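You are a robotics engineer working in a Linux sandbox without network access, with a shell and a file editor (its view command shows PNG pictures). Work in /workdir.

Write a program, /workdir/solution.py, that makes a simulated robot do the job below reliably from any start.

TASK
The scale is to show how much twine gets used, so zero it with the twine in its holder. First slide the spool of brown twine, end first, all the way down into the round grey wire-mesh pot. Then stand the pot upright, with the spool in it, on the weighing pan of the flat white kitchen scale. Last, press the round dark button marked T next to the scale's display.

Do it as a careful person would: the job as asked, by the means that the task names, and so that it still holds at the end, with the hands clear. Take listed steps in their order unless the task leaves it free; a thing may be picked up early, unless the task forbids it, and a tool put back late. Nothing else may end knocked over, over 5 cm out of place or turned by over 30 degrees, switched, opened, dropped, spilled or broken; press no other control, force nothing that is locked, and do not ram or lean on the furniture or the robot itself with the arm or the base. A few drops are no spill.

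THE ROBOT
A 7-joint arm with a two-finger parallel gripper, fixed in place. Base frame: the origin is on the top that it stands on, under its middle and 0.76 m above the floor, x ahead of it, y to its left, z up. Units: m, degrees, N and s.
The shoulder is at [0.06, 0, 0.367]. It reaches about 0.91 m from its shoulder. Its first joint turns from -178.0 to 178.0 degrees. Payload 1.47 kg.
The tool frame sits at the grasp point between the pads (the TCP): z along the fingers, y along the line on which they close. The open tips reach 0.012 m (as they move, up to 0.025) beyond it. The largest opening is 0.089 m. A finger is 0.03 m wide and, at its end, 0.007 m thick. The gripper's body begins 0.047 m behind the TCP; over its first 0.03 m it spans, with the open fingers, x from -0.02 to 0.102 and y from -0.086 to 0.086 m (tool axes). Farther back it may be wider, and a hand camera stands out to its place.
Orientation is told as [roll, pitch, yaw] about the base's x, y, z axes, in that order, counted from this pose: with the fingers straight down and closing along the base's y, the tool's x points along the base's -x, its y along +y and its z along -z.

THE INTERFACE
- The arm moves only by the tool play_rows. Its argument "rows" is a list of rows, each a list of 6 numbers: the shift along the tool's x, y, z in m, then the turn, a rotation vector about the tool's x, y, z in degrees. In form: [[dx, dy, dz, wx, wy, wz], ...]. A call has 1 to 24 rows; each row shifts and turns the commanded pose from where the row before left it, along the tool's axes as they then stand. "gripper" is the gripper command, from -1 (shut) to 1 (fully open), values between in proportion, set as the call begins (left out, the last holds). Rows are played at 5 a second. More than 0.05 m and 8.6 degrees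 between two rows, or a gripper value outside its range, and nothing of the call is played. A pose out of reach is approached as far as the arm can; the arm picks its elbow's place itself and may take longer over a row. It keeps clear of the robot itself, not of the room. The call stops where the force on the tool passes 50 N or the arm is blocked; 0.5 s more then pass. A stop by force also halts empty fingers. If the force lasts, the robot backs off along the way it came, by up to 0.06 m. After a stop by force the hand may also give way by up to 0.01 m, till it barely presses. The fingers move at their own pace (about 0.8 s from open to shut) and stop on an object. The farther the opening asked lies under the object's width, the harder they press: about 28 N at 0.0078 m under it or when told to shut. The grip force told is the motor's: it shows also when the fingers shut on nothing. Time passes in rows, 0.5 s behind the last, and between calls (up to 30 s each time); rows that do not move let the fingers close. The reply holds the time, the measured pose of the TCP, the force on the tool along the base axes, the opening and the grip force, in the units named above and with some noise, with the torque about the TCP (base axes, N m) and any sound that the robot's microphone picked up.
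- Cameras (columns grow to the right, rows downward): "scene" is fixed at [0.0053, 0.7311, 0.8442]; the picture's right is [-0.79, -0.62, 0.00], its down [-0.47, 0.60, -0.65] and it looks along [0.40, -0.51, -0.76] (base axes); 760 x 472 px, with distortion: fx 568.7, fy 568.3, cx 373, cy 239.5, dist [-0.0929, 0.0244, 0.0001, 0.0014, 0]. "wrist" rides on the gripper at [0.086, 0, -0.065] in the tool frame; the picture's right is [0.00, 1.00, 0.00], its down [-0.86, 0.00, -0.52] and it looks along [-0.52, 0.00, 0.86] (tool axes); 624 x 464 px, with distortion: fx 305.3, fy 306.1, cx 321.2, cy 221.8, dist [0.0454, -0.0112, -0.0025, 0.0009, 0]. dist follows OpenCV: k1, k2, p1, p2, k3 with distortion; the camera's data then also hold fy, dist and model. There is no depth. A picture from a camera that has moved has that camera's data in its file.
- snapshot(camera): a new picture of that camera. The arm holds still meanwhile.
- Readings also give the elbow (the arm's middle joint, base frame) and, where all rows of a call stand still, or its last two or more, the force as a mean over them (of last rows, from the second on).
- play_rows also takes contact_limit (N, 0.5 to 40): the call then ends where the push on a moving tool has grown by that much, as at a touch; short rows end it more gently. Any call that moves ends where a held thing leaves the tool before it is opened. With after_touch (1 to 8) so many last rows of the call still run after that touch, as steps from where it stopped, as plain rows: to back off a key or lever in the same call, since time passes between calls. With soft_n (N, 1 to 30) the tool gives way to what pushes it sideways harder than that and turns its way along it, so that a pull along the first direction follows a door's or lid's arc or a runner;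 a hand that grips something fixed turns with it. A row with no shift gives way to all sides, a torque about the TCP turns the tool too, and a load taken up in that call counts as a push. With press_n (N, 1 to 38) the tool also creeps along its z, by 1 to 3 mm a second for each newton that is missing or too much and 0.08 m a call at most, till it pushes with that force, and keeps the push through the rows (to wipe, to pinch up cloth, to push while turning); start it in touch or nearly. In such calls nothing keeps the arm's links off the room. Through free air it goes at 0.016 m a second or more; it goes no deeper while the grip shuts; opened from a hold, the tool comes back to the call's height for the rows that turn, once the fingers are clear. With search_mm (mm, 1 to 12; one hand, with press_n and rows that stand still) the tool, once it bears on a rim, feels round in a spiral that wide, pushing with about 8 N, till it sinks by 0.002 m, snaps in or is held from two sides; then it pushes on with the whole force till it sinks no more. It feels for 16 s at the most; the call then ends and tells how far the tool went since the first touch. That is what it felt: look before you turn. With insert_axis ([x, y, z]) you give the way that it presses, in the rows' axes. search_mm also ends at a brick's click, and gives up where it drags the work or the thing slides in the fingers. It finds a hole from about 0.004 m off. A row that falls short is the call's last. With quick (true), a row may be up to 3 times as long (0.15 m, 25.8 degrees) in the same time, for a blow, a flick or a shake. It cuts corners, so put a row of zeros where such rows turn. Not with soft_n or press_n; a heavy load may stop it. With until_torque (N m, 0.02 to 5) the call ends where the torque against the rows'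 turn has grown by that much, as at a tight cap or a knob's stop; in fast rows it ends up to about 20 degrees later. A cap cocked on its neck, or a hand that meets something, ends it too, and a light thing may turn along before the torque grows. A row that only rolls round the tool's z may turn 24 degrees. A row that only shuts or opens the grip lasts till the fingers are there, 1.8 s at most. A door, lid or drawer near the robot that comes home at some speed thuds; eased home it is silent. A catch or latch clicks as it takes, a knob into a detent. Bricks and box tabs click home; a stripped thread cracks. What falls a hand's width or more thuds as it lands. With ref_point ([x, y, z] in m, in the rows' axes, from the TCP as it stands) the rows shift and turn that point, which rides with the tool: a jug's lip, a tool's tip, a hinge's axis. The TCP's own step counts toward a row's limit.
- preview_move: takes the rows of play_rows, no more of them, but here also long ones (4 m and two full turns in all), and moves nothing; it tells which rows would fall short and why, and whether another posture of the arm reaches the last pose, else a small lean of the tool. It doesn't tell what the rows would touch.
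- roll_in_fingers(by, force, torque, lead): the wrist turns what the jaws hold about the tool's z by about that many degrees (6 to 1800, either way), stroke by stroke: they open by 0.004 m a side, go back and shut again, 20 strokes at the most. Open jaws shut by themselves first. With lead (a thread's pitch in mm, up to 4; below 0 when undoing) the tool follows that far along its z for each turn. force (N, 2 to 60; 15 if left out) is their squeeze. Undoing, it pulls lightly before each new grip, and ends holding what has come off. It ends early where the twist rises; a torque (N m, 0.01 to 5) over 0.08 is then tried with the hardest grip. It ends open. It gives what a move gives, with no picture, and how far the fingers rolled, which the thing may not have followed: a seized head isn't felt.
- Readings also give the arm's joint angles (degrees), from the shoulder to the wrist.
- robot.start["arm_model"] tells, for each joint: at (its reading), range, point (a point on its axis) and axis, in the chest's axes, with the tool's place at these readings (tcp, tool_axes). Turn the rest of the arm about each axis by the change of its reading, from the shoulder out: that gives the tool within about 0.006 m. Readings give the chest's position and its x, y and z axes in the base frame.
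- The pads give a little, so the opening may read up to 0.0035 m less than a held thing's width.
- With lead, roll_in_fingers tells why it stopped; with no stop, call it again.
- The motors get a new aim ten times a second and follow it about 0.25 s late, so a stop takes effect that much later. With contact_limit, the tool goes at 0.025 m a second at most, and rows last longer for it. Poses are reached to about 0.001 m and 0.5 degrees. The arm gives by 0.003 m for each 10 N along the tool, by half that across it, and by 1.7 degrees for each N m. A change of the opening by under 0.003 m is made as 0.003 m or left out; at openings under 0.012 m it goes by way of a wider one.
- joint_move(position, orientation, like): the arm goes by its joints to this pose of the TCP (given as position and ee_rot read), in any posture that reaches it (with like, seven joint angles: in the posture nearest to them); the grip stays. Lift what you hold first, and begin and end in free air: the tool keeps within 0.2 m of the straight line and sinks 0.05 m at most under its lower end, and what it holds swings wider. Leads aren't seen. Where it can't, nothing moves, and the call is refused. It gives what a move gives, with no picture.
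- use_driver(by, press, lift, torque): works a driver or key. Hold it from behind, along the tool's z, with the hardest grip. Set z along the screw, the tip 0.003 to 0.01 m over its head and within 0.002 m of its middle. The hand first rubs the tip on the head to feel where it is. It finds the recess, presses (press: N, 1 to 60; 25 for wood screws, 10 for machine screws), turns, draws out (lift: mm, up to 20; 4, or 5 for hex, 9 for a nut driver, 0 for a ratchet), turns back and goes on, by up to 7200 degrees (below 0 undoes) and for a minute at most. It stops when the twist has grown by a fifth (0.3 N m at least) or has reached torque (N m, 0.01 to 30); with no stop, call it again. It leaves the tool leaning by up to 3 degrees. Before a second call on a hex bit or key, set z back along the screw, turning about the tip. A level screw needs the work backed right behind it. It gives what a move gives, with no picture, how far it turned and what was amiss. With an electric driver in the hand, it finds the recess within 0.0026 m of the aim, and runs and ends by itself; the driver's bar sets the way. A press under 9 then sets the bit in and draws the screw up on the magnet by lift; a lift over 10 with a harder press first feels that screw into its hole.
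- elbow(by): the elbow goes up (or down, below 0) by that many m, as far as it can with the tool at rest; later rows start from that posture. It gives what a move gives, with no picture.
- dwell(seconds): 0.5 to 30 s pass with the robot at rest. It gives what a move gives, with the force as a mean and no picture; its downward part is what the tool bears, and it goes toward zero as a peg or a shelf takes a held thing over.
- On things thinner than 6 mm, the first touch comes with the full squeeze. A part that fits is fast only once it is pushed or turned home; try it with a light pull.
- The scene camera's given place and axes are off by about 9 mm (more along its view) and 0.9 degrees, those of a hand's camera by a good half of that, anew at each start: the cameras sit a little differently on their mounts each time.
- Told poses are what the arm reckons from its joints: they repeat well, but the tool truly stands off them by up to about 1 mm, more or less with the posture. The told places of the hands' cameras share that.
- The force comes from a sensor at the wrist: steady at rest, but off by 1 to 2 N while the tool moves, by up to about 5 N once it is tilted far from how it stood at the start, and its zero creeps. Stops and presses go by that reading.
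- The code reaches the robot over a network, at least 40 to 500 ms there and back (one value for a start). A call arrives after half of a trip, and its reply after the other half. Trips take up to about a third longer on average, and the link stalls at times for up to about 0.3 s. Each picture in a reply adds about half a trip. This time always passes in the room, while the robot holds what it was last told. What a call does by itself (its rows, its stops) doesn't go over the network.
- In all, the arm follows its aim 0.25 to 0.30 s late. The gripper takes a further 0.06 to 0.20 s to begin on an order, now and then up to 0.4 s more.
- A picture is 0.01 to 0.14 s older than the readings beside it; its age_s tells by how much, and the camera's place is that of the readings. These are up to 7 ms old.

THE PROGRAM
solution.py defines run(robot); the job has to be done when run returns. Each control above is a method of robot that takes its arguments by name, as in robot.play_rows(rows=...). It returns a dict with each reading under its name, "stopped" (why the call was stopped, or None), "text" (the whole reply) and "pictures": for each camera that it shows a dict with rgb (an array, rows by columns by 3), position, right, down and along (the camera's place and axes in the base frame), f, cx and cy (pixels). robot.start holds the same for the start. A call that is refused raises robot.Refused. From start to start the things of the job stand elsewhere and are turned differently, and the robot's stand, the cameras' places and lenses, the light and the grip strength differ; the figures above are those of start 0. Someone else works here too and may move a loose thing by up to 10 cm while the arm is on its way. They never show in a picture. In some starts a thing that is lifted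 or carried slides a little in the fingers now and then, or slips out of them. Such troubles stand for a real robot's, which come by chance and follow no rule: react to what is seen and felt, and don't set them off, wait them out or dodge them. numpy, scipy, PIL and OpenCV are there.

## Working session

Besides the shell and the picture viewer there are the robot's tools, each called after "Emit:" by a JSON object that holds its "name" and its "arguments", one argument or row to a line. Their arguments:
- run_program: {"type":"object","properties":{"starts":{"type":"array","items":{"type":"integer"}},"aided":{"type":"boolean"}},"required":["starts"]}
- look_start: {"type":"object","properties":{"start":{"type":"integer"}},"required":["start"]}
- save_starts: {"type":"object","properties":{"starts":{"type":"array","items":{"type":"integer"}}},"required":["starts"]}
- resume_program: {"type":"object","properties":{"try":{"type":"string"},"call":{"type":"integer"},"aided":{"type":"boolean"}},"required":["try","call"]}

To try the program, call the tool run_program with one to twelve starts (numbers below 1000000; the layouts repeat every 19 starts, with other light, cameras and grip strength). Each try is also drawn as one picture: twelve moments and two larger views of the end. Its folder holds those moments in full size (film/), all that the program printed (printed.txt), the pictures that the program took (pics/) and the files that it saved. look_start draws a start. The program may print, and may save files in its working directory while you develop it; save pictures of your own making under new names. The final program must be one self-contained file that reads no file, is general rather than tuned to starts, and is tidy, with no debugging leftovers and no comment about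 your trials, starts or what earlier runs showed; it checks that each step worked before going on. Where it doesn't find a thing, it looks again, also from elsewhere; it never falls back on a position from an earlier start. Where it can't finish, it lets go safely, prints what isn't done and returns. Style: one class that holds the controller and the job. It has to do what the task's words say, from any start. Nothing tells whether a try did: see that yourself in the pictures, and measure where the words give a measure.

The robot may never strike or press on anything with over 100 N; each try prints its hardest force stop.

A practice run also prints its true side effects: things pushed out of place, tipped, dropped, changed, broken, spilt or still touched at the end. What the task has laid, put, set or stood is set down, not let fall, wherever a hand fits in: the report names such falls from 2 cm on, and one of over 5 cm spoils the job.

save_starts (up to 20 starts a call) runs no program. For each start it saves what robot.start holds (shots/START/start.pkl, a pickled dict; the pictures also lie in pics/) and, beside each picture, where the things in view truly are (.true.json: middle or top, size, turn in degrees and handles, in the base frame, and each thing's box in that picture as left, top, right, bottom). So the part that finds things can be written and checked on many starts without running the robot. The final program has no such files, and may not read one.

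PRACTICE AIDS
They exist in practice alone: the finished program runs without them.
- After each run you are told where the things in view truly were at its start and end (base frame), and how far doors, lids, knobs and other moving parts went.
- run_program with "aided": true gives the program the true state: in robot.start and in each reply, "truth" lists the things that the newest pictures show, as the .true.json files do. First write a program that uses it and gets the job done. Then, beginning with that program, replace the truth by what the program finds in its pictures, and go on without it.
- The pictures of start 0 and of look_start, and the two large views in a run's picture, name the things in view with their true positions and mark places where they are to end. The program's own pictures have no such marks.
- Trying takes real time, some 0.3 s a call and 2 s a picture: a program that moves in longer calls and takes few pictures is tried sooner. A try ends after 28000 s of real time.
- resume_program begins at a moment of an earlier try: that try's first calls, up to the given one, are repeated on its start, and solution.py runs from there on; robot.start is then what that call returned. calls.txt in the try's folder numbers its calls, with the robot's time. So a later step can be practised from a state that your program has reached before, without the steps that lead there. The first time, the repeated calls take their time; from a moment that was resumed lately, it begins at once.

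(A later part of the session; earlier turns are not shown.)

Emit:
{"name": "run_program", "arguments": {
  "starts": [56,6,1,3,8,15],
  "aided": true
}}

```text
start 56: the program ran to its end; ended at 283 s after 152 calls; force stops 0; side effects: none; picture: runs/020_start56/film.png
truly, at the start (base frame, m): cord spool middle [-0.004, -0.184, 0.056], turned -72.0 degrees; pen pot middle [0.209, 0.14, 0.049], turned 143.0 degrees; kitchen scale pan top [0.41, 0.226, 0.018], turned 45.0 degrees; kitchen scale tare button middle [0.523, 0.192, 0.019], slid to -0.0 (shut 0.0, open 0.002); kitchen scale middle [0.423, 0.213, 0.009], turned 45.0 degrees; green and white spare braid middle [0.248, 0.325, 0.003], its own corners [[0.434, 0.492, 0.003], [0.414, 0.512, 0.003], [0.061, 0.158, 0.003], [0.081, 0.139, 0.003]], 100% lying open; length of red ribbon middle [0.224, 0.37, 0.0], its own corners [[0.361, 0.516, 0.0], [0.351, 0.525, 0.0], [0.086, 0.225, 0.0], [0.096, 0.216, 0.0]], 100% lying open; length of white cord middle [0.162, 0.402, 0.002]
truly, at the end (base frame, m): cord spool middle [0.411, 0.225, 0.078], turned 159.0 degrees; pen pot middle [0.411, 0.227, 0.067], turned 137.0 degrees; kitchen scale pan top [0.41, 0.226, 0.018], turned 45.0 degrees; kitchen scale tare button middle [0.523, 0.192, 0.019], slid to -0.0 (shut 0.0, open 0.002); kitchen scale middle [0.423, 0.213, 0.009], turned 45.0 degrees; green and white spare braid middle [0.248, 0.325, 0.003], its own corners [[0.434, 0.492, 0.003], [0.414, 0.512, 0.003], [0.061, 0.158, 0.003], [0.081, 0.139, 0.003]], 100% lying open; length of red ribbon middle [0.224, 0.37, 0.0], its own corners [[0.361, 0.516, 0.0], [0.351, 0.525, 0.0], [0.086, 0.225, 0.0], [0.096, 0.216, 0.0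]], 100% lying open; length of white cord middle [0.162, 0.402, 0.002]
truly, parts that move: kitchen scale tare button slides from 0 (shut) to 2 (open) mm: -0 at the start, -0 to -0 on the way, -0 at the end; loaded glue stick slides from 0 (shut) to 100 (open) mm: 0 at the start, 0 to 0 on the way, 0 at the end; glue gun switch slides from 0 (shut) to 7 (open) mm: 7 at the start, 7 to 7 on the way, 7 at the end; peg jaw turns from 0 (shut) to 14 (open) degrees: -0 at the start, -0 to -0 on the way, -0 at the end; glue gun trigger turns from 0 (shut) to 22 (open) degrees: -0 at the start, -0 to -0 on the way, -0 at the end; feed collar slides from 0 (shut) to 6 (open) mm: -0 at the start, -0 to -0 on the way, -0 at the end; peg jaw turns from 0 (shut) to 14 (open) degrees: -0 at the start, -0 to -0 on the way, -0 at the end; peg jaw turns from 0 (shut) to 14 (open) degrees: -0 at the start, -0 to -0 on the way, -0 at the end
Done: the spool is in the pot, the pot is on the pan, and the scale is zeroed.

start 6: the program ran to its end; ended at 209 s after 129 calls; force stops 0; side effects: pen pot tipped; picture: runs/020_start6/film.png
truly, at the start (base frame, m): cord spool middle [0.429, -0.149, 0.056], turned -17.0 degrees; pen pot middle [0.375, -0.314, 0.049], turned 173.0 degrees; kitchen scale pan top [0.51, -0.484, 0.018], turned -45.0 degrees; kitchen scale tare button middle [0.475, -0.597, 0.019], slid to -0.0 (shut 0.0, open 0.002); red and white braid middle [0.429, 0.082, 0.087], its own corners [[0.283, 0.002, 0.003], [0.294, -0.024, 0.003], [0.511, 0.133, 0.03], [0.49, 0.152, 0.029]], 63% lying open; kitchen scale middle [0.497, -0.497, 0.009], turned -45.0 degrees; green and white spare braid middle [0.608, -0.389, 0.003], its own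 corners [[0.775, -0.575, 0.003], [0.795, -0.555, 0.003], [0.441, -0.202, 0.003], [0.422, -0.222, 0.003]], 100% lying open; unfinished rope basket middle [0.43, 0.132, 0.089], turned 137.0 degrees; loaded glue stick middle [0.211, 0.168, 0.113], slid to 0.0 (shut 0.0, open 0.1); length of red ribbon middle [0.654, -0.365, 0.0], its own corners [[0.799, -0.502, 0.0], [0.808, -0.492, 0.0], [0.508, -0.227, 0.0], [0.499, -0.237, 0.0]], 100% lying open; length of white cord middle [0.685, -0.303, 0.002]
truly, at the end (base frame, m): cord spool middle [0.212, -0.264, 0.033], turned -99.0 degrees; pen pot middle [0.309, -0.292, 0.039], turned -105.0 degrees; kitchen scale pan top [0.51, -0.484, 0.018], turned -45.0 degrees; kitchen scale tare button middle [0.475, -0.597, 0.019], slid to -0.0 (shut 0.0, open 0.002); kitchen scale middle [0.497, -0.497, 0.009], turned -45.0 degrees; green and white spare braid middle [0.608, -0.389, 0.003], its own corners [[0.775, -0.575, 0.003], [0.795, -0.555, 0.003], [0.441, -0.202, 0.003], [0.422, -0.222, 0.003]], 100% lying open; length of red ribbon middle [0.654, -0.365, 0.0], its own corners [[0.799, -0.502, 0.0], [0.808, -0.492, 0.0], [0.508, -0.227, 0.0], [0.499, -0.237, 0.0]], 100% lying open; length of white cord middle [0.685, -0.303, 0.002]; clothes peg middle [0.736, -0.23, 0.005], turned 95.0 degrees; red and white braid middle [0.429, 0.082, 0.087], its own corners [[0.283, 0.002, 0.003], [0.294, -0.024, 0.003], [0.511, 0.133, 0.03], [0.49, 0.152, 0.029]], 63% lying open; peg jaw middle [0.743, -0.225, 0.005], turned to -0.0 degrees (shut 0.0, open 14.0); ribbon rose middle [0.674, -0.019, 0.01], turned 49.0 degrees
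truly, parts that move: kitchen scale tare button slides from 0 (shut) to 2 (open) mm: -0 at the start, -0 to -0 on the way, -0 at the end; loaded glue stick slides from 0 (shut) to 100 (open) mm: 0 at the start, 0 to 0 on the way, 0 at the end; peg jaw turns from 0 (shut) to 14 (open) degrees: -0 at the start, -0 to -0 on the way, -0 at the end; feed collar slides from 0 (shut) to 6 (open) mm: -0 at the start, -0 to -0 on the way, -0 at the end
Stopped, because the pot cannot be gripped where it is. Not done: put the spool into the pot; stand the pot on the pan; zero the scale.

start 1: the program ran to its end; ended at 755 s after 362 calls; force stops 7, the hardest at 65 N; side effects: pen pot tipped; picture: runs/020_start1/film.png
truly, at the start (base frame, m): cord spool middle [0.313, -0.209, 0.056], turned 173.0 degrees; pen pot middle [0.429, -0.325, 0.049], turned -62.0 degrees; kitchen scale pan top [0.513, -0.487, 0.018], turned -45.0 degrees; kitchen scale tare button middle [0.478, -0.6, 0.019], slid to -0.0 (shut 0.0, open 0.002); green and white spare braid middle [0.467, -0.247, 0.003], its own corners [[0.634, -0.434, 0.003], [0.653, -0.414, 0.003], [0.3, -0.061, 0.003], [0.28, -0.081, 0.003]], 100% lying open; kitchen scale middle [0.5, -0.5, 0.009], turned -45.0 degrees; length of red ribbon middle [0.512, -0.223, 0.0], its own corners [[0.657, -0.361, 0.0], [0.666, -0.351, 0.0], [0.367, -0.086, 0.0], [0.358, -0.096, 0.0]], 100% lying open; length of white cord middle [0.543, -0.161, 0.002]; clothes peg middle [0.595, -0.089, 0.005], turned 95.0 degrees; peg jaw middle [0.601, -0.084, 0.005], turned to -0.0 degrees (shut 0.0, open 14.0)
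truly, at the end (base frame, m): cord spool middle [0.341, -0.231, 0.032], turned -144.0 degrees; pen pot middle [0.421, -0.307, 0.04], turned -125.0 degrees; kitchen scale pan top [0.513, -0.487, 0.018], turned -45.0 degrees; kitchen scale tare button middle [0.478, -0.6, 0.019], slid to -0.0 (shut 0.0, open 0.002); green and white spare braid middle [0.467, -0.247, 0.003], its own corners [[0.634, -0.434, 0.003], [0.653, -0.414, 0.003], [0.3, -0.061, 0.003], [0.28, -0.081, 0.003]], 100% lying open; length of red ribbon middle [0.512, -0.223, 0.0], its own corners [[0.657, -0.361, 0.0], [0.666, -0.351, 0.0], [0.367, -0.086, 0.0], [0.358, -0.096, 0.0]], 100% lying open; length of white cord middle [0.543, -0.161, 0.002]; kitchen scale middle [0.5, -0.5, 0.009], turned -45.0 degrees; clothes peg middle [0.595, -0.089, 0.005], turned 95.0 degrees; peg jaw middle [0.601, -0.084, 0.005], turned to -0.0 degrees (shut 0.0, open 14.0)
truly, parts that move: kitchen scale tare button slides from 0 (shut) to 2 (open) mm: -0 at the start, -0 to -0 on the way, -0 at the end; peg jaw turns from 0 (shut) to 14 (open) degrees: -0 at the start, -0 to -0 on the way, -0 at the end; peg jaw turns from 0 (shut) to 14 (open) degrees: -0 at the start, -0 to -0 on the way, -0 at the end; peg jaw turns from 0 (shut) to 14 (open) degrees: -0 at the start, -0 to -0 on the way, -0 at the end; peg jaw turns from 0 (shut) to 14 (open) degrees: -0 at the start, -0 to -0 on the way, -0 at the end
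Stopped, because there is no room to set the pot down. Not done: put the spool into the pot; stand the pot on the pan; zero the scale.

start 3: the program ran to its end; ended at 312 s after 177 calls; force stops 0; side effects: none; picture: runs/020_start3/film.png
truly, at the start (base frame, m): cord spool middle [0.255, -0.187, 0.056], turned -79.0 degrees; pen pot middle [0.24, -0.354, 0.049], turned -52.0 degrees; kitchen scale pan top [0.473, -0.447, 0.018], turned -45.0 degrees; kitchen scale tare button middle [0.438, -0.559, 0.019], slid to -0.0 (shut 0.0, open 0.002); red and white braid middle [0.429, 0.082, 0.087], its own corners [[0.283, 0.002, 0.003], [0.294, -0.024, 0.003], [0.511, 0.133, 0.03], [0.49, 0.152, 0.029]], 63% lying open; flat-back pearl middle [0.657, -0.053, 0.006], turned -45.0 degrees; flat-back pearl middle [0.692, -0.071, 0.006], turned -45.0 degrees; ribbon rose middle [0.674, -0.019, 0.01], turned 49.0 degrees; flat-back pearl middle [0.709, -0.109, 0.006], turned -45.0 degrees; ribbon rose middle [0.699, -0.033, 0.01], turned 62.0 degrees; flat-back pearl middle [0.732, -0.116, 0.006], turned -45.0 degrees; ribbon rose middle [0.733, -0.064, 0.01], turned -12.0 degrees; unfinished rope basket middle [0.43, 0.132, 0.089], turned 137.0 degrees; trim tray middle [0.732, -0.06, 0.009], turned -45.0 degrees; flat-back pearl middle [0.747, -0.148, 0.006], turned -45.0 degrees; clothes peg middle [0.736, -0.23, 0.005], turned 95.0 degrees
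truly, at the end (base frame, m): cord spool middle [0.239, -0.335, 0.148], turned 174.0 degrees; pen pot middle [0.24, -0.354, 0.049], turned -52.0 degrees; kitchen scale pan top [0.473, -0.447, 0.018], turned -45.0 degrees; kitchen scale tare button middle [0.438, -0.559, 0.019], slid to -0.0 (shut 0.0, open 0.002); peeled glue drip middle [-0.132, 0.438, 0.001], turned 35.0 degrees; drip tile middle [-0.036, 0.41, 0.004], turned -41.0 degrees; peeled glue drip middle [-0.115, 0.468, 0.001], turned -45.0 degrees; peeled glue drip middle [-0.103, 0.491, 0.001], turned -5.0 degrees; glue gun cord middle [0.014, 0.293, 0.006]; glue gun plug middle [-0.085, 0.594, 0.043], turned -45.0 degrees; hot glue stick middle [0.038, 0.484, 0.005], turned 45.0 degrees; hot glue stick middle [0.051, 0.497, 0.005], turned 45.0 degrees; hot glue stick middle [0.065, 0.511, 0.005], turned 45.0 degrees; fan plug middle [-0.007, 0.672, 0.043], turned 135.0 degrees; loaded glue stick middle [0.211, 0.168, 0.113], slid to 0.0 (shut 0.0, open 0.1)
truly, parts that move: kitchen scale tare button slides from 0 (shut) to 2 (open) mm: -0 at the start, -0 to -0 on the way, -0 at the end; loaded glue stick slides from 0 (shut) to 100 (open) mm: 0 at the start, 0 to 0 on the way, 0 at the end; glue gun trigger turns from 0 (shut) to 22 (open) degrees: -0 at the start, -0 to -0 on the way, -0 at the end; glue gun switch slides from 0 (shut) to 7 (open) mm: 7 at the start, 7 to 7 on the way, 7 at the end; feed collar slides from 0 (shut) to 6 (open) mm: -0 at the start, -0 to -0 on the way, -0 at the end; peg jaw turns from 0 (shut) to 14 (open) degrees: -0 at the start, -0 to -0 on the way, -0 at the end; desk fan vanes turns from 0 (shut) to 180 (open) degrees: 0 at the start, 0 to 0 on the way,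 0 at the end; wire stand turns from 0 (shut) to 70 (open) degrees: -0 at the start, -0 to -0 on the way, -0 at the end
Stopped, because the spool is nowhere to be seen. Not done: put the spool into the pot; stand the pot on the pan; zero the scale.

start 8: the program ran to its end; ended at 249 s after 145 calls; force stops 0; side effects: none; picture: runs/020_start8/film.png
truly, at the start (base frame, m): cord spool middle [0.315, -0.344, 0.056], turned -142.0 degrees; pen pot middle [0.468, -0.348, 0.049], turned 134.0 degrees; kitchen scale pan top [0.577, -0.551, 0.018], turned -45.0 degrees; kitchen scale tare button middle [0.542, -0.663, 0.019], slid to -0.0 (shut 0.0, open 0.002)
truly, at the end (base frame, m): cord spool middle [0.457, -0.358, 0.128], turned -136.0 degrees; pen pot middle [0.468, -0.348, 0.049], turned 134.0 degrees; kitchen scale pan top [0.577, -0.551, 0.018], turned -45.0 degrees; kitchen scale tare button middle [0.542, -0.663, 0.019], slid to -0.0 (shut 0.0, open 0.002); peeled glue drip middle [-0.132, 0.438, 0.001], turned 35.0 degrees; drip tile middle [-0.036, 0.41, 0.004], turned -41.0 degrees; peeled glue drip middle [-0.115, 0.468, 0.001], turned -45.0 degrees; peeled glue drip middle [-0.103, 0.491, 0.001], turned -5.0 degrees; glue gun cord middle [0.014, 0.293, 0.006]; glue gun plug middle [-0.085, 0.594, 0.043], turned -45.0 degrees; hot glue stick middle [0.038, 0.484, 0.005], turned 45.0 degrees; hot glue stick middle [0.051, 0.497, 0.005], turned 45.0 degrees; hot glue stick middle [0.065, 0.511, 0.005], turned 45.0 degrees; fan plug middle [-0.007, 0.672, 0.043], turned 135.0 degrees; loaded glue stick middle [0.211, 0.168, 0.113], slid to 0.0 (shut 0.0, open 0.1)
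truly, parts that move: kitchen scale tare button slides from 0 (shut) to 2 (open) mm: -0 at the start, -0 to -0 on the way, -0 at the end; peg jaw turns from 0 (shut) to 14 (open) degrees: -0 at the start, -0 to -0 on the way, -0 at the end; peg jaw turns from 0 (shut) to 14 (open) degrees: -0 at the start, -0 to -0 on the way, -0 at the end; peg jaw turns from 0 (shut) to 14 (open) degrees: -0 at the start, -0 to -0 on the way, -0 at the end; glue gun switch slides from 0 (shut) to 7 (open) mm: 7 at the start, 7 to 7 on the way, 7 at the end; loaded glue stick slides from 0 (shut) to 100 (open) mm: 0 at the start, 0 to 0 on the way, 0 at the end; glue gun trigger turns from 0 (shut) to 22 (open) degrees: -0 at the start, -0 to -0 on the way, -0 at the end; desk fan vanes turns from 0 (shut) to 180 (open) degrees: 0 at the start, 0 to 0 on the way, 0 at the end
Stopped, because the spool is nowhere to be seen. Not done: put the spool into the pot; stand the pot on the pan; zero the scale.

start 15: the program ran to its end; ended at 278 s after 150 calls; force stops 0; side effects: none; picture: runs/020_start15/film.png
truly, at the start (base frame, m): cord spool middle [0.151, -0.214, 0.056], turned 60.0 degrees; pen pot middle [0.455, -0.394, 0.049], turned -159.0 degrees; kitchen scale pan top [0.566, -0.541, 0.018], turned -45.0 degrees; kitchen scale tare button middle [0.532, -0.653, 0.019], slid to -0.0 (shut 0.0, open 0.002)
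truly, at the end (base frame, m): cord spool middle [0.566, -0.541, 0.078], turned -131.0 degrees; pen pot middle [0.567, -0.543, 0.067], turned 98.0 degrees; kitchen scale tare button middle [0.532, -0.653, 0.019], slid to -0.0 (shut 0.0, open 0.002); kitchen scale middle [0.554, -0.554, 0.009], turned -45.0 degrees; green and white spare braid middle [0.75, -0.53, 0.003], its own corners [[0.916, -0.717, 0.003], [0.936, -0.697, 0.003], [0.583, -0.344, 0.003], [0.563, -0.363, 0.003]], 100% lying open; length of red ribbon middle [0.795, -0.506, 0.0], its own corners [[0.94, -0.644, 0.0], [0.949, -0.634, 0.0], [0.649, -0.369, 0.0], [0.641, -0.379, 0.0]], 100% lying open; length of white cord middle [0.826, -0.444, 0.002]
truly, parts that move: kitchen scale tare button slides from 0 (shut) to 2 (open) mm: -0 at the start, -0 to -0 on the way, -0 at the end; glue gun switch slides from 0 (shut) to 7 (open) mm: 7 at the start, 7 to 7 on the way, 7 at the end; loaded glue stick slides from 0 (shut) to 100 (open) mm: 0 at the start, 0 to 0 on the way, 0 at the end; glue gun trigger turns from 0 (shut) to 22 (open) degrees: -0 at the start, -0 to -0 on the way, -0 at the end; feed collar slides from 0 (shut) to 6 (open) mm: -0 at the start, -0 to -0 on the way, -0 at the end; wire stand turns from 0 (shut) to 70 (open) degrees: -0 at the start, -0 to -0 on the way, -0 at the end
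Done: the spool is in the pot, the pot is on the pan, and the scale is zeroed.
```

```bash
cd /workdir && python3 work/ev.py runs/020_* | cut -c1-800
```

```text
020_start1 P(e5) cal W P S plan0/0,0 st0.99 SLIP pickF P S plan0/0,0 st0.99 held past.75 slideT P in.87 plan0/1,0 st0.52 SLIP pickF P in.87 plan0/1,0 st0.51 SLIP PRE edge ([0.435, -0.298, 0.039], 90) ([0.428, -0.287, 0.036], 90) ?s P(z0.0) mouthF planNone/ plan60/-14,0 st0.51 again(z0.0) st0.06 pickF P(e7)(z0.0) mouthT planNone/ plan50/66,0 st0.29 again(e7)(z0.0) pickF P(z0.0) mouthF planNone/ plan60/-12,0 st0.56 again(z0.0) st0.15 pickF P(z0.0) mouthT planNone/ plan50/80,0 st0.16 againNone pickF P(z0.0) mouthT planNone/ plan60/76,0 st0.19 again(z0.0) pickF P(z0.0) mouthF planNone/ plan75/-12,0 st0.55 again(z0.0) st0.25 down P(z0.0) mouthF planNone/ plan70/-1,0 st0.5 again(z0.0) st0.11 pickF P(e5)(z0.0) mouthF planNone/ plan65/-2,0 st0.43 again(e5)(z0.0) st0.11 pickF P(e5)(z0.0) mouthF pla
020_start15 P(e10) cal W P S plan-10/-3,0 st0.99 SLIP PRE rim ([0.374, -0.407, 0.039], 90) ([0.273, -0.424, 0.032], 90) P(z0.0) mouthF planNone/ plan-45/58,-45 st0.58 again(z0.0) st0.43 down P ?s S(z0.0) planNone/ plan55/-68,-15 st0.98 again(z0.0) st0.92 down P S plan0/-5,0 st0.99 held past.81 slideT P in.87 plan10/3,0 st0.59 down P in.95(e4) W click v displT P in.95
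020_start3 P cal W P S plan-5/4,0 st0.01 pickF P S(z0.0) planNone/ plan-40/24,0 st0.94 again(z0.0) pickF P S(e4)(z0.0) planNone/ ~pv plan55/25,-15 st1.0 again(e4)(z0.0) st0.98 down P S plan0/-2,0 st0.99 SLIP PRE rim ([0.24, -0.354, 0.049], 0) ([0.239, -0.335, 0.148], 180) P in.56(e12) ?s ?w ?s ?w ?s ?w ?s ?w ?s ?w ?s ?w ?s
020_start56 ?s P cal W P S plan-20/0,0 st0.3 pickF P S(z0.0) planNone/ ~pv plan55/12,-46 st1.0 again(z0.0) st0.93 !stopped in row 4: the arm was blocked (arm near th SLIP PRE edge ([0.209, 0.14, 0.049], 0) ([0.001, -0.233, 0.056], 180) P S plan-15/4,0 st0.99 held past.79 slideT P in.84 plan-15/-3,0 st0.28 down P in.84 W click v displT P in.84
020_start6 P cal W P S plan0/2,0 st0.99 SLIP carryF P S plan0/-5,0 st0.98 SLIP carryF P S(z0.0) planNone/ ~pv ~pv ~pv ~pv ~pv ~pv ~pv plan-50/30,30 st0.98 again(z0.0) st1.0 down P S plan0/-1,0 st0.98 SLIP PRE rim ([0.306, -0.29, 0.039], 91) ([0.211, -0.264, 0.033], 92) P(z0.0) mouthT planNone/ plan-45/34,-44 st0.13 again(z0.0) st-0.06 SLIP pickF P(z0.0) mouthF planNone/ planNone/
020_start8 P(e4) cal W P S plan0/3,0 st0.3 pickF P S(z0.0) planNone/ plan55/-13,-15 st0.98 again(z0.0) st0.94 down P S plan0/0,0 st0.97 SLIP PRE rim ([0.468, -0.348, 0.049], 0) ([0.457, -0.358, 0.128], 28) P in.51(e14) ?s ?w ?s ?w ?s ?w ?s ?w ?s ?w ?s ?w ?s
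```

```bash
cd /workdir; wc -l work/job.py; sed -n 1,420p work/job.py
```

```text
1159 work/job.py
"""Put the spool of twine into the mesh pot, stand the pot on the kitchen scale, press T.

Lengths are in metres and angles in degrees.  A pose is (position, axes) of the tool, with the
tool's axes as columns.  The pot and the spool are each known by a centre and an axis; the scale
by [x, y, yaw], where x and y are those of its button.
"""
from types import SimpleNamespace as Record

import cv2
import numpy as np
from scipy.ndimage import maximum_filter
from scipy.optimize import least_squares, minimize
from scipy.spatial.transform import Rotation

UP = np.array([0.0, 0.0, 1.0])

# The things.  Heights along the pot and the spool count from their centres.
RADIUS = {'pot': 0.040, 'spool': 0.0325}
HALF_HEIGHT = {'pot': 0.049, 'spool': 0.056}
POT_FLOOR = 0.004
POT_RING_RADIUS, POT_RING_HALF_WIDTH = 0.0392, 0.0011
POT_RING_HEIGHTS, POT_RING_HALF_HEIGHTS = (0.0465, -0.0430), (0.0032, 0.0032)
SPOOL_CORE_RADIUS, SPOOL_SHOULDER = 0.0145, 0.050
SPOOL_PROUD = POT_FLOOR + 2 * HALF_HEIGHT['spool'] - 2 * HALF_HEIGHT['pot']
PROFILE = {'pot': ((0.040, 0.049),),
           'spool': ((0.0145, 0.056), (0.028, 0.0465), (0.0302, 0.0425), (0.0317, 0.030))}

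# The scale's top, from its middle, with x to the right of someone reading the display.
SCALE_HALF, SCALE_TOP, SCALE_CORNER = np.array([0.085, 0.110]), 0.018, 0.020
PAN_AT, PAN_HALF = np.array([0.0, 0.018]), np.array([0.073, 0.070])
DISPLAY_AT, DISPLAY_HALF = np.array([0.0, -0.086]), np.array([0.030, 0.012])
BUTTON_AT, BUTTON_RADIUS, BUTTON_TOP = np.array([0.055, -0.086]), 0.009, 0.021

# The robot.
FINGERS_DOWN = np.diag([-1.0, 1.0, -1.0])
FULL_OPENING = 0.0888
FINGER_HALF_WIDTH = 0.015
TIP_BY_OPENING = ((0.0, 0.030, 0.065, 0.080, 0.089), (0.0245, 0.0243, 0.0205, 0.016, 0.0125))
PAD_POINT = np.array([0.0, 0.0, 0.008])
WRIST_BEHIND, WRIST_ASIDE, WRIST_RANGE = 0.247, 0.076, (0.175, 0.641)
HAND_BALLS = ((0, 0.033, -0.07, 0.024), (0, -0.033, -0.07, 0.024), (0, 0, -0.07, 0.024),
              (0, 0, -0.12, 0.05), (0, 0, -0.17, 0.045), (0, 0, -0.23, 0.05),
              (0.086, 0, -0.067, 0.023), (0.06, 0, -0.10, 0.014), (-0.045, 0, -0.11, 0.025))
PLATE_AT, PLATE_HALF = np.array([0.0, 0.05, 0.05]), np.array([0.13, 0.17, 0.05])
COLUMNS = ((0.06, 0.0, 0.065), (-0.10, 0.17, 0.035))

TRAVEL_HEIGHT, LOOKOUT_HEIGHT = 0.24, 0.35
CARRY_HEIGHT = 0.035
CLEARANCE = 0.024
SPOOL_GRIP_DEPTH = 0.027
POT_GRIP_HEIGHT = 0.029
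LYING_GRIP_HEIGHTS = (0.028, 0.008, -0.012)
GOOD_MATCH = {'pot': 0.62, 'spool': 0.74, 'scale': 0.50}


class TwineJob:
    """Sees, plans and moves; raises RuntimeError inside where the job cannot go on."""

    def __init__(self, robot):
        self.robot = robot
        self.readings = robot.start
        self.commanded = self.pose()
        self.shoulder = (np.array(robot.start['chest position'])
                         + np.array(robot.start['arm_model']['point'][1]) @ robot.start['chest axes'])
        self.mount = np.zeros(6)
        self.known = {}
        self.footings = [np.zeros(3)]
        self.snags = []
        self.held = None
        self.to_do = ['put the spool into the pot', 'stand the pot on the pan', 'zero the scale']
        self.steps_done = 0

    # ------------------------------------------------------------------ the job

    def run(self):
        try:
            self.work()
            print('Done: the spool is in the pot, the pot is on the pan, and the scale is zeroed.')
        except (RuntimeError, self.robot.Refused) as trouble:
            self.let_go_safely()
            print(f'Stopped, because {trouble}. Not done: {"; ".join(self.to_do[self.steps_done:])}.')

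    def work(self):
        """Looks at how things stand and does the first step that is still open, until none is."""
        view = self.digest(self.robot.start['pictures']['scene'])
        for kind in ('pot', 'spool', 'scale'):
            for guess in self.sightings(kind, view)[:1]:
                self.known[kind] = guess
        self.unfold(self.pose()[0])
        self.calibrate()
        self.locate('scale')
        for _ in range(20):
            view = self.locate('pot')
            if self.lies(self.known['pot']):
                self.steps_done = 0
                self.stand_pot_up()
            elif not self.spool_is_seated(view) or self.steps_done < 1:
                self.steps_done = 0
                self.steps_done += self.fill_pot()
            elif not self.pot_is_on_pan() or self.steps_done < 2:
                self.steps_done = 1
                self.steps_done += self.move_pot_to_pan()
            elif self.steps_done < 3:
                self.steps_done += self.zero_scale()
            else:
                return
        raise RuntimeError('it kept going wrong')

    def fill_pot(self):
        """Slides the spool into the pot.  A spool that lies is only stood up, to be gripped anew."""
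        if 'spool' not in self.parts('pot'):
            self.locate('spool')
        if not self.pick('spool', None if self.lies(self.known['spool']) else self.seat()):
            return False
        if self.held.direct and self.carry(self.seat(), self.above_rim()) and self.slide_in():
            return True
        return self.set_aside()

    def slide_in(self):
        """Lines the held spool up with the pot, lowers it as far as the fingers can go, lets go."""
        for _ in range(5):
            view = self.look()
            self.measure_held_spool(view)
            aimed_at = self.known['pot']
            pot = self.find_pot_past_spool(view)
            if pot is None or pot.axis[2] < 0.98:
                return False
            self.known['pot'] = pot
            position, axes = self.pose()
            high = self.upright_pose(self.held, self.at(pot.centre, self.above_rim()), self.spin(position, axes))
            settled = self.apart(pot, aimed_at) < 0.006 and np.linalg.norm(high[0] - position) < 0.012
            if not self.move(high, speed=0.06):
                return False
            if not settled:
                continue
            seated = self.upright_pose(self.held, self.seat(), self.spin(*high))
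            touched = self.feel((seated[0] - 0.004 * UP, seated[1]), 3)
            if not self.held:
                return False
            if touched and self.pose()[0][2] - seated[0][2] < 0.02:
                self.release()
                return True
            if not self.move(high, speed=0.06):
                return False
        return False

    def move_pot_to_pan(self):
        if not self.pick('pot', self.stand_on_pan()):
            return False
        for _ in range(3):
            target = self.stand_on_pan()
            if not (self.held.direct and self.carry(target, target[2] + CLEARANCE)):
                break
            for scale in self.sightings('scale', self.look(), GOOD_MATCH['scale'] - 0.05)[:1]:
                self.known['scale'] = scale
            if np.linalg.norm(self.stand_on_pan() - target) < 0.012:
                return self.set_down(target) or self.set_aside()
        return self.set_aside()

    def stand_pot_up(self):
        pot = self.known['pot']
        if not self.mouth_is_ahead(pot):
            pot.axis = -pot.axis
        if self.pick('pot', None):
            self.set_aside()

    def zero_scale(self):
        for force in (6, 12, 22, 35):
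            self.locate('scale')
            if not self.pot_is_on_pan():
                return False
            clicked = self.press_button(force)
            zero = self.display_shows_zero()
            if zero or (zero is None and clicked):
                return True
        raise RuntimeError('the display did not go to zero')

    def press_button(self, force):
        """Presses straight down with an edge of the shut fingertips; tells if the button gave."""
        button = self.on_scale(self.known['scale'].place, BUTTON_AT, BUTTON_TOP)
        edge = np.array([-FINGER_HALF_WIDTH, 0, self.tip(0)])
        options = []
        for lean in range(20, 66, 5):
            for spin in range(-60, 61, 15):
                axes = self.attitude(button, lean, spin)
                touch = button - axes @ edge
                way = [(touch + 0.012 * UP - back * axes[:, 2] + back * UP, axes) for back in (0.12, 0.05, 0)]
                strain = max(self.strain(pose, 0, ['scale']) for pose in way + [(touch, axes)])
                options.append((strain, way + [(touch - 0.004 * UP, axes)], None))
        way, _ = self.first_in_reach(options)
        if way is None:
            raise RuntimeError('the button is out of reach')
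        self.grip(0)
        clicked = False
        if self.travel(way[0]) and self.move(way[1], speed=0.08) and not self.feel(way[2], 4):
            stroke = (way[3][0] - force * 0.0005 * UP, way[3][1])
            rows = self.rows(self.path(self.commanded, stroke, 0.001))[:23]
            rows.append([*(0.012 * UP @ stroke[1]), 0, 0, 0])
            self.play(rows, contact_limit=force, after_touch=1)
            self.commanded = self.pose()
            clicked = 'click' in self.readings['text']
        self.move(way[1], speed=0.08)
        self.move(way[0])
        self.grip(FULL_OPENING)
        return clicked

    def let_go_safely(self):
        try:
            self.set_aside()
        except (RuntimeError, self.robot.Refused):
            pass
        try:
            position, axes = self.pose()
            if self.held:
                self.feel((self.at(position, 0.03), axes), 3)
            self.release()
        except (RuntimeError, self.robot.Refused):
            print('The hand could not be drawn clear.')

    def seat(self):
        return self.known['pot'].centre + (HALF_HEIGHT['spool'] + POT_FLOOR - HALF_HEIGHT['pot']) * UP

    def above_rim(self):
        return self.known['pot'].centre[2] + HALF_HEIGHT['pot'] + HALF_HEIGHT['spool'] + CLEARANCE

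    def stand_on_pan(self):
        return self.on_scale(self.known['scale'].place, PAN_AT, SCALE_TOP + HALF_HEIGHT['pot'])

    def pot_is_on_pan(self):
        pot = self.known['pot']
        offset = self.from_scale(pot.centre)[:2] - PAN_AT
        return pot.axis[2] > 0.99 and bool(np.all(np.abs(offset) < PAN_HALF - RADIUS['pot'] - 0.005))

    # ------------------------------------------------------------------ picking and placing

    def pick(self, kind, target):
        """Grips a thing so that it can be stood at target, or failing that somewhere handier."""
        thing = self.known[kind]
        way, held = self.plan_pick(kind, [] if target is None else [target])
        direct = way is not None
        if not direct:
            way, held = self.plan_pick(kind, self.free_spots(kind))
        if way is None:
            return self.make_room(kind)
        ready, grasp = way[1:3]
        if not self.travel(way[0]) or self.feel(ready, 4):
            return self.give_up_way(grasp)
        now = self.look_again(kind)
        if now is None or self.apart(now, thing) > 0.008:
            return self.give_up_way(grasp)
        self.known[kind] = now
        shift = now.centre - thing.centre
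        ready, grasp = (ready[0] + shift, ready[1]), (grasp[0] + shift, grasp[1])
        if not self.move(ready, speed=0.05):
            return self.give_up_way(grasp)
        if self.feel(grasp, 3):
            short = self.pose()[0] - grasp[0]
            if not self.lies(thing) or np.linalg.norm(short) > 0.006:
                return self.give_up_way(grasp)
            self.move((grasp[0] + short + 0.002 * UP, grasp[1]), speed=0.02)
            held.centre -= (short + 0.002 * UP) @ grasp[1] * [1, 0, 1]
        if not self.still_there(kind, self.look()):
            return self.give_up_way(grasp)
        width = 2 * RADIUS[kind]
        self.grip(width - 0.013)
        if abs(self.readings['width'] - width) > 0.006 or self.readings['finger_force'] < 5:
            return self.give_up_way(grasp)
        held.kind, held.direct = kind, direct
        self.held = held
        for part in self.parts(kind):
            del self.known[part]
        self.move((grasp[0] + CARRY_HEIGHT * UP, grasp[1]), speed=0.06)
        return self.held is not None

    def make_room(self, kind):
        """Moves the pot off a spool that it hems in.  Returns False, as the spool is not yet held."""
        spool, pot = self.known.get('spool'), self.known['pot']
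        if kind == 'pot' or spool.in_pot or np.linalg.norm(spool.centre - pot.centre) > 0.13:
            raise RuntimeError(f'the {kind} cannot be gripped where it is')
        return self.pick('pot', None) and self.set_aside()

    def give_up_way(self, grasp):
        """Notes a grip that could not be made, so that the next plan differs, and backs off."""
        self.snags.append((grasp[0], grasp[1] @ [0.05, 0, -WRIST_BEHIND]))
        return self.back_off()

    def plan_pick(self, kind, targets):
        """The easiest way to the thing whose grip also serves at one of the targets."""
        thing = self.known[kind]
        options = []
        for held in self.holds(kind) if targets else ():
            ends = [self.plan_place(kind, held, target) for target in targets]
            best = min(range(len(ends)), key=lambda i: ends[i][0] + 0.5 * i)
            (end_strain, end), held.target = ends[best], targets[best]
            if end_strain == np.inf:
                continue
            for way_up in (1, -1) if self.lies(thing) and kind == 'spool' else (1,):
                frame = self.frame(way_up * thing.axis)
                for roll in range(0, 360, 10):
                    axes = frame @ self.turn('z', roll) @ self.turn('y', -held.lean) @ np.diag([1.0, -1.0, -1.0])
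                    if axes[2, 2] > -0.55 or abs(axes[2, 1]) > 0.55:
                        continue
                    grasp = thing.centre - axes @ held.centre
                    ready = self.drawn_back((grasp, axes))[0]
                    way = [(p, axes) for p in (self.at(ready, TRAVEL_HEIGHT), ready, grasp, grasp + 0.06 * UP)]
                    strain = max(self.strain(pose, FULL_OPENING, self.parts(kind)) for pose in way[1:3])
                    strain += sum(4 * self.ramp(np.linalg.norm(axes @ [0.05, 0, -WRIST_BEHIND] - wrist), 0.08, 0)
                                  for place, wrist in self.snags if np.linalg.norm(grasp - place) < 0.03)
                    options.append((strain + end_strain, way + end, held))
        return self.first_in_reach(options)

    def plan_place(self, kind, held, target):
        """Strain and poses, above and down, for the easiest way to stand a held thing at target."""
        into_pot = kind == 'spool' and np.allclose(target, self.seat())
        ignore = self.parts(kind) + ['pot'] * into_pot
        options = []
        for spin in range(-135, 136, 15):
            down = self.upright_pose(held, target, spin)
            above = down[0] + (0.12 if into_pot else CARRY_HEIGHT) * UP, down[1]
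            strain = max(self.strain(pose, FULL_OPENING, ignore) for pose in (above, down, self.drawn_back(down)))
            options.append((strain, [above, down]))
        return min(options, key=lambda option: option[0])

    def holds(self, kind):
        """Ways to have a thing in the tool's frame, the fingers leaning to its axis by various angles.

        A standing spool is taken near its top, as the fingers do not fit between it and the pot's wall.
        """
        thing = self.known[kind]
        for lean in range(-90, 91, 5) if self.lies(thing) else range(-30, 51, 5):
            sine, cosine = np.sin(np.radians(lean)), np.cos(np.radians(lean))
            axis = np.array([sine, 0, -cosine])
            if self.lies(thing):
                heights = LYING_GRIP_HEIGHTS if abs(lean) > 30 else ()
            elif kind == 'pot':
                heights = [POT_GRIP_HEIGHT]
            else:
                depth = SPOOL_GRIP_DEPTH
                if thing.in_pot:
                    depth = min(depth, thing.centre[2] - self.seat()[2] + SPOOL_PROUD - 0.002)
                overhang = (self.tip(2 * RADIUS[kind]) - PAD_POINT[2]) * cosine + FINGER_HALF_WIDTH * abs(sine)
                heights = [HALF_HEIGHT[kind] - depth + overhang]
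            for height in heights:
                yield Record(centre=PAD_POINT - height * axis, axis=axis, lean=lean)

    def upright_pose(self, held, centre, spin):
        axes = self.attitude(centre, np.degrees(np.arctan2(held.axis[0], -held.axis[2])), spin)
        return centre - axes @ held.centre, axes

    def carry(self, target, height):
        """Brings the held thing upright to this height over target, no higher on the way than need be."""
        strain, poses = self.plan_place(self.held.kind, self.held, target)
        if strain == np.inf:
            return False
        end = self.upright_pose(self.held, self.at(target, height), self.spin(*poses[1]))
        way = [self.commanded] + self.path(self.commanded, end, 0.02, around=True)
        least = np.array([self.lowest_clear_height(pose) for pose in way])
        steps = np.abs(np.subtract.outer(range(len(way)), range(len(way))))
        heights = (least - 0.018 * np.maximum(steps - 1, 0)).max(axis=1)
        return self.move(end, speed=0.14, via=[(self.at(p, z), axes) for (p, axes), z in zip(way, heights)])

    def lowest_clear_height(self, pose):
        """The least height of the tool, over this place, at which hand and held thing touch nothing."""
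        position, axes = pose
        kind, angles = self.held.kind, np.arange(12) * np.pi / 6
        ring = RADIUS[kind] * np.c_[np.cos(angles), np.sin(angles)] @ self.frame(self.held.axis)[:, :2].T
        skin = np.vstack([self.held.centre + ring + share * HALF_HEIGHT[kind] * self.held.axis for share in (-1, 0, 1)])
        balls = np.vstack([np.c_[skin, np.full(len(skin), CLEARANCE - 0.001)],
                           self.hand_balls(2 * RADIUS[kind]) + [0, 0, 0, 0.006]])
        centres = self.at(position, 0) + balls[:, :3] @ axes.T
        for height in np.arange(max(balls[:, 3] - centres[:, 2]) + 0.005, 0.3, 0.004):
            if np.all(self.gaps(centres + height * UP) > balls[:, 3]):
                return height
        return 0.3

    def set_down(self, target):
        """Lowers the held thing until it is borne, then lets go."""
        position, axes = self.pose()
        down = self.upright_pose(self.held, target - 0.008 * UP, self.spin(position, axes))
        kind, held = self.held.kind, self.held
        if self.feel((self.at(position, down[0][2]), axes), 3) and self.held:
            position, axes = self.pose()
            self.release()
            self.known[kind] = self.thing(position + axes @ held.centre, UP)
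            return True
        return False

    def set_aside(self):
        """Stands whatever is held on the table.  Returns False, as that completes no step."""
        if self.held:
            for spot in [self.held.target] * (not self.held.direct) + self.free_spots(self.held.kind):
                if self.held and self.carry(spot, spot[2] + CLEARANCE):
                    self.set_down(spot)
        if self.held:
            raise RuntimeError(f'there is no room to set the {self.held.kind} down')
        return False

    def free_spots(self, kind):
        """Roomy places at an easy distance, between places where things have rested on the table."""
        here = self.known[kind].centre if kind in self.known else self.pose()[0]
        spots = np.array([self.at(a + share * (b - a), HALF_HEIGHT[kind]) for i, a in enumerate(self.footings)
                          for b in self.footings[:i] for share in np.linspace(0, 1, 17)])
        room = self.gaps(spots * [1, 1, 0.3], self.parts(kind)) - RADIUS[kind]
        cost = (np.abs(self.distance_out(spots.T) - 0.45) + 1.5 * np.linalg.norm(spots - here, axis=1)
                + 8 * np.maximum(0.055 - room, 0))
        chosen = []
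        for i in np.argsort(cost):
            if room[i] > 0.01 and all(np.linalg.norm(spots[i] - other) > 0.05 for other in chosen):
                chosen.append(spots[i])
        return chosen[:4]

    def release(self):
        self.held = None
        self.back_off()

    def back_off(self):
        """Opens and draws the fingers off whatever is between them."""
        self.grip(FULL_OPENING)
        if self.pose()[0][2] < TRAVEL_HEIGHT - 0.02:
            self.move(self.drawn_back(self.pose()), speed=0.06)
```

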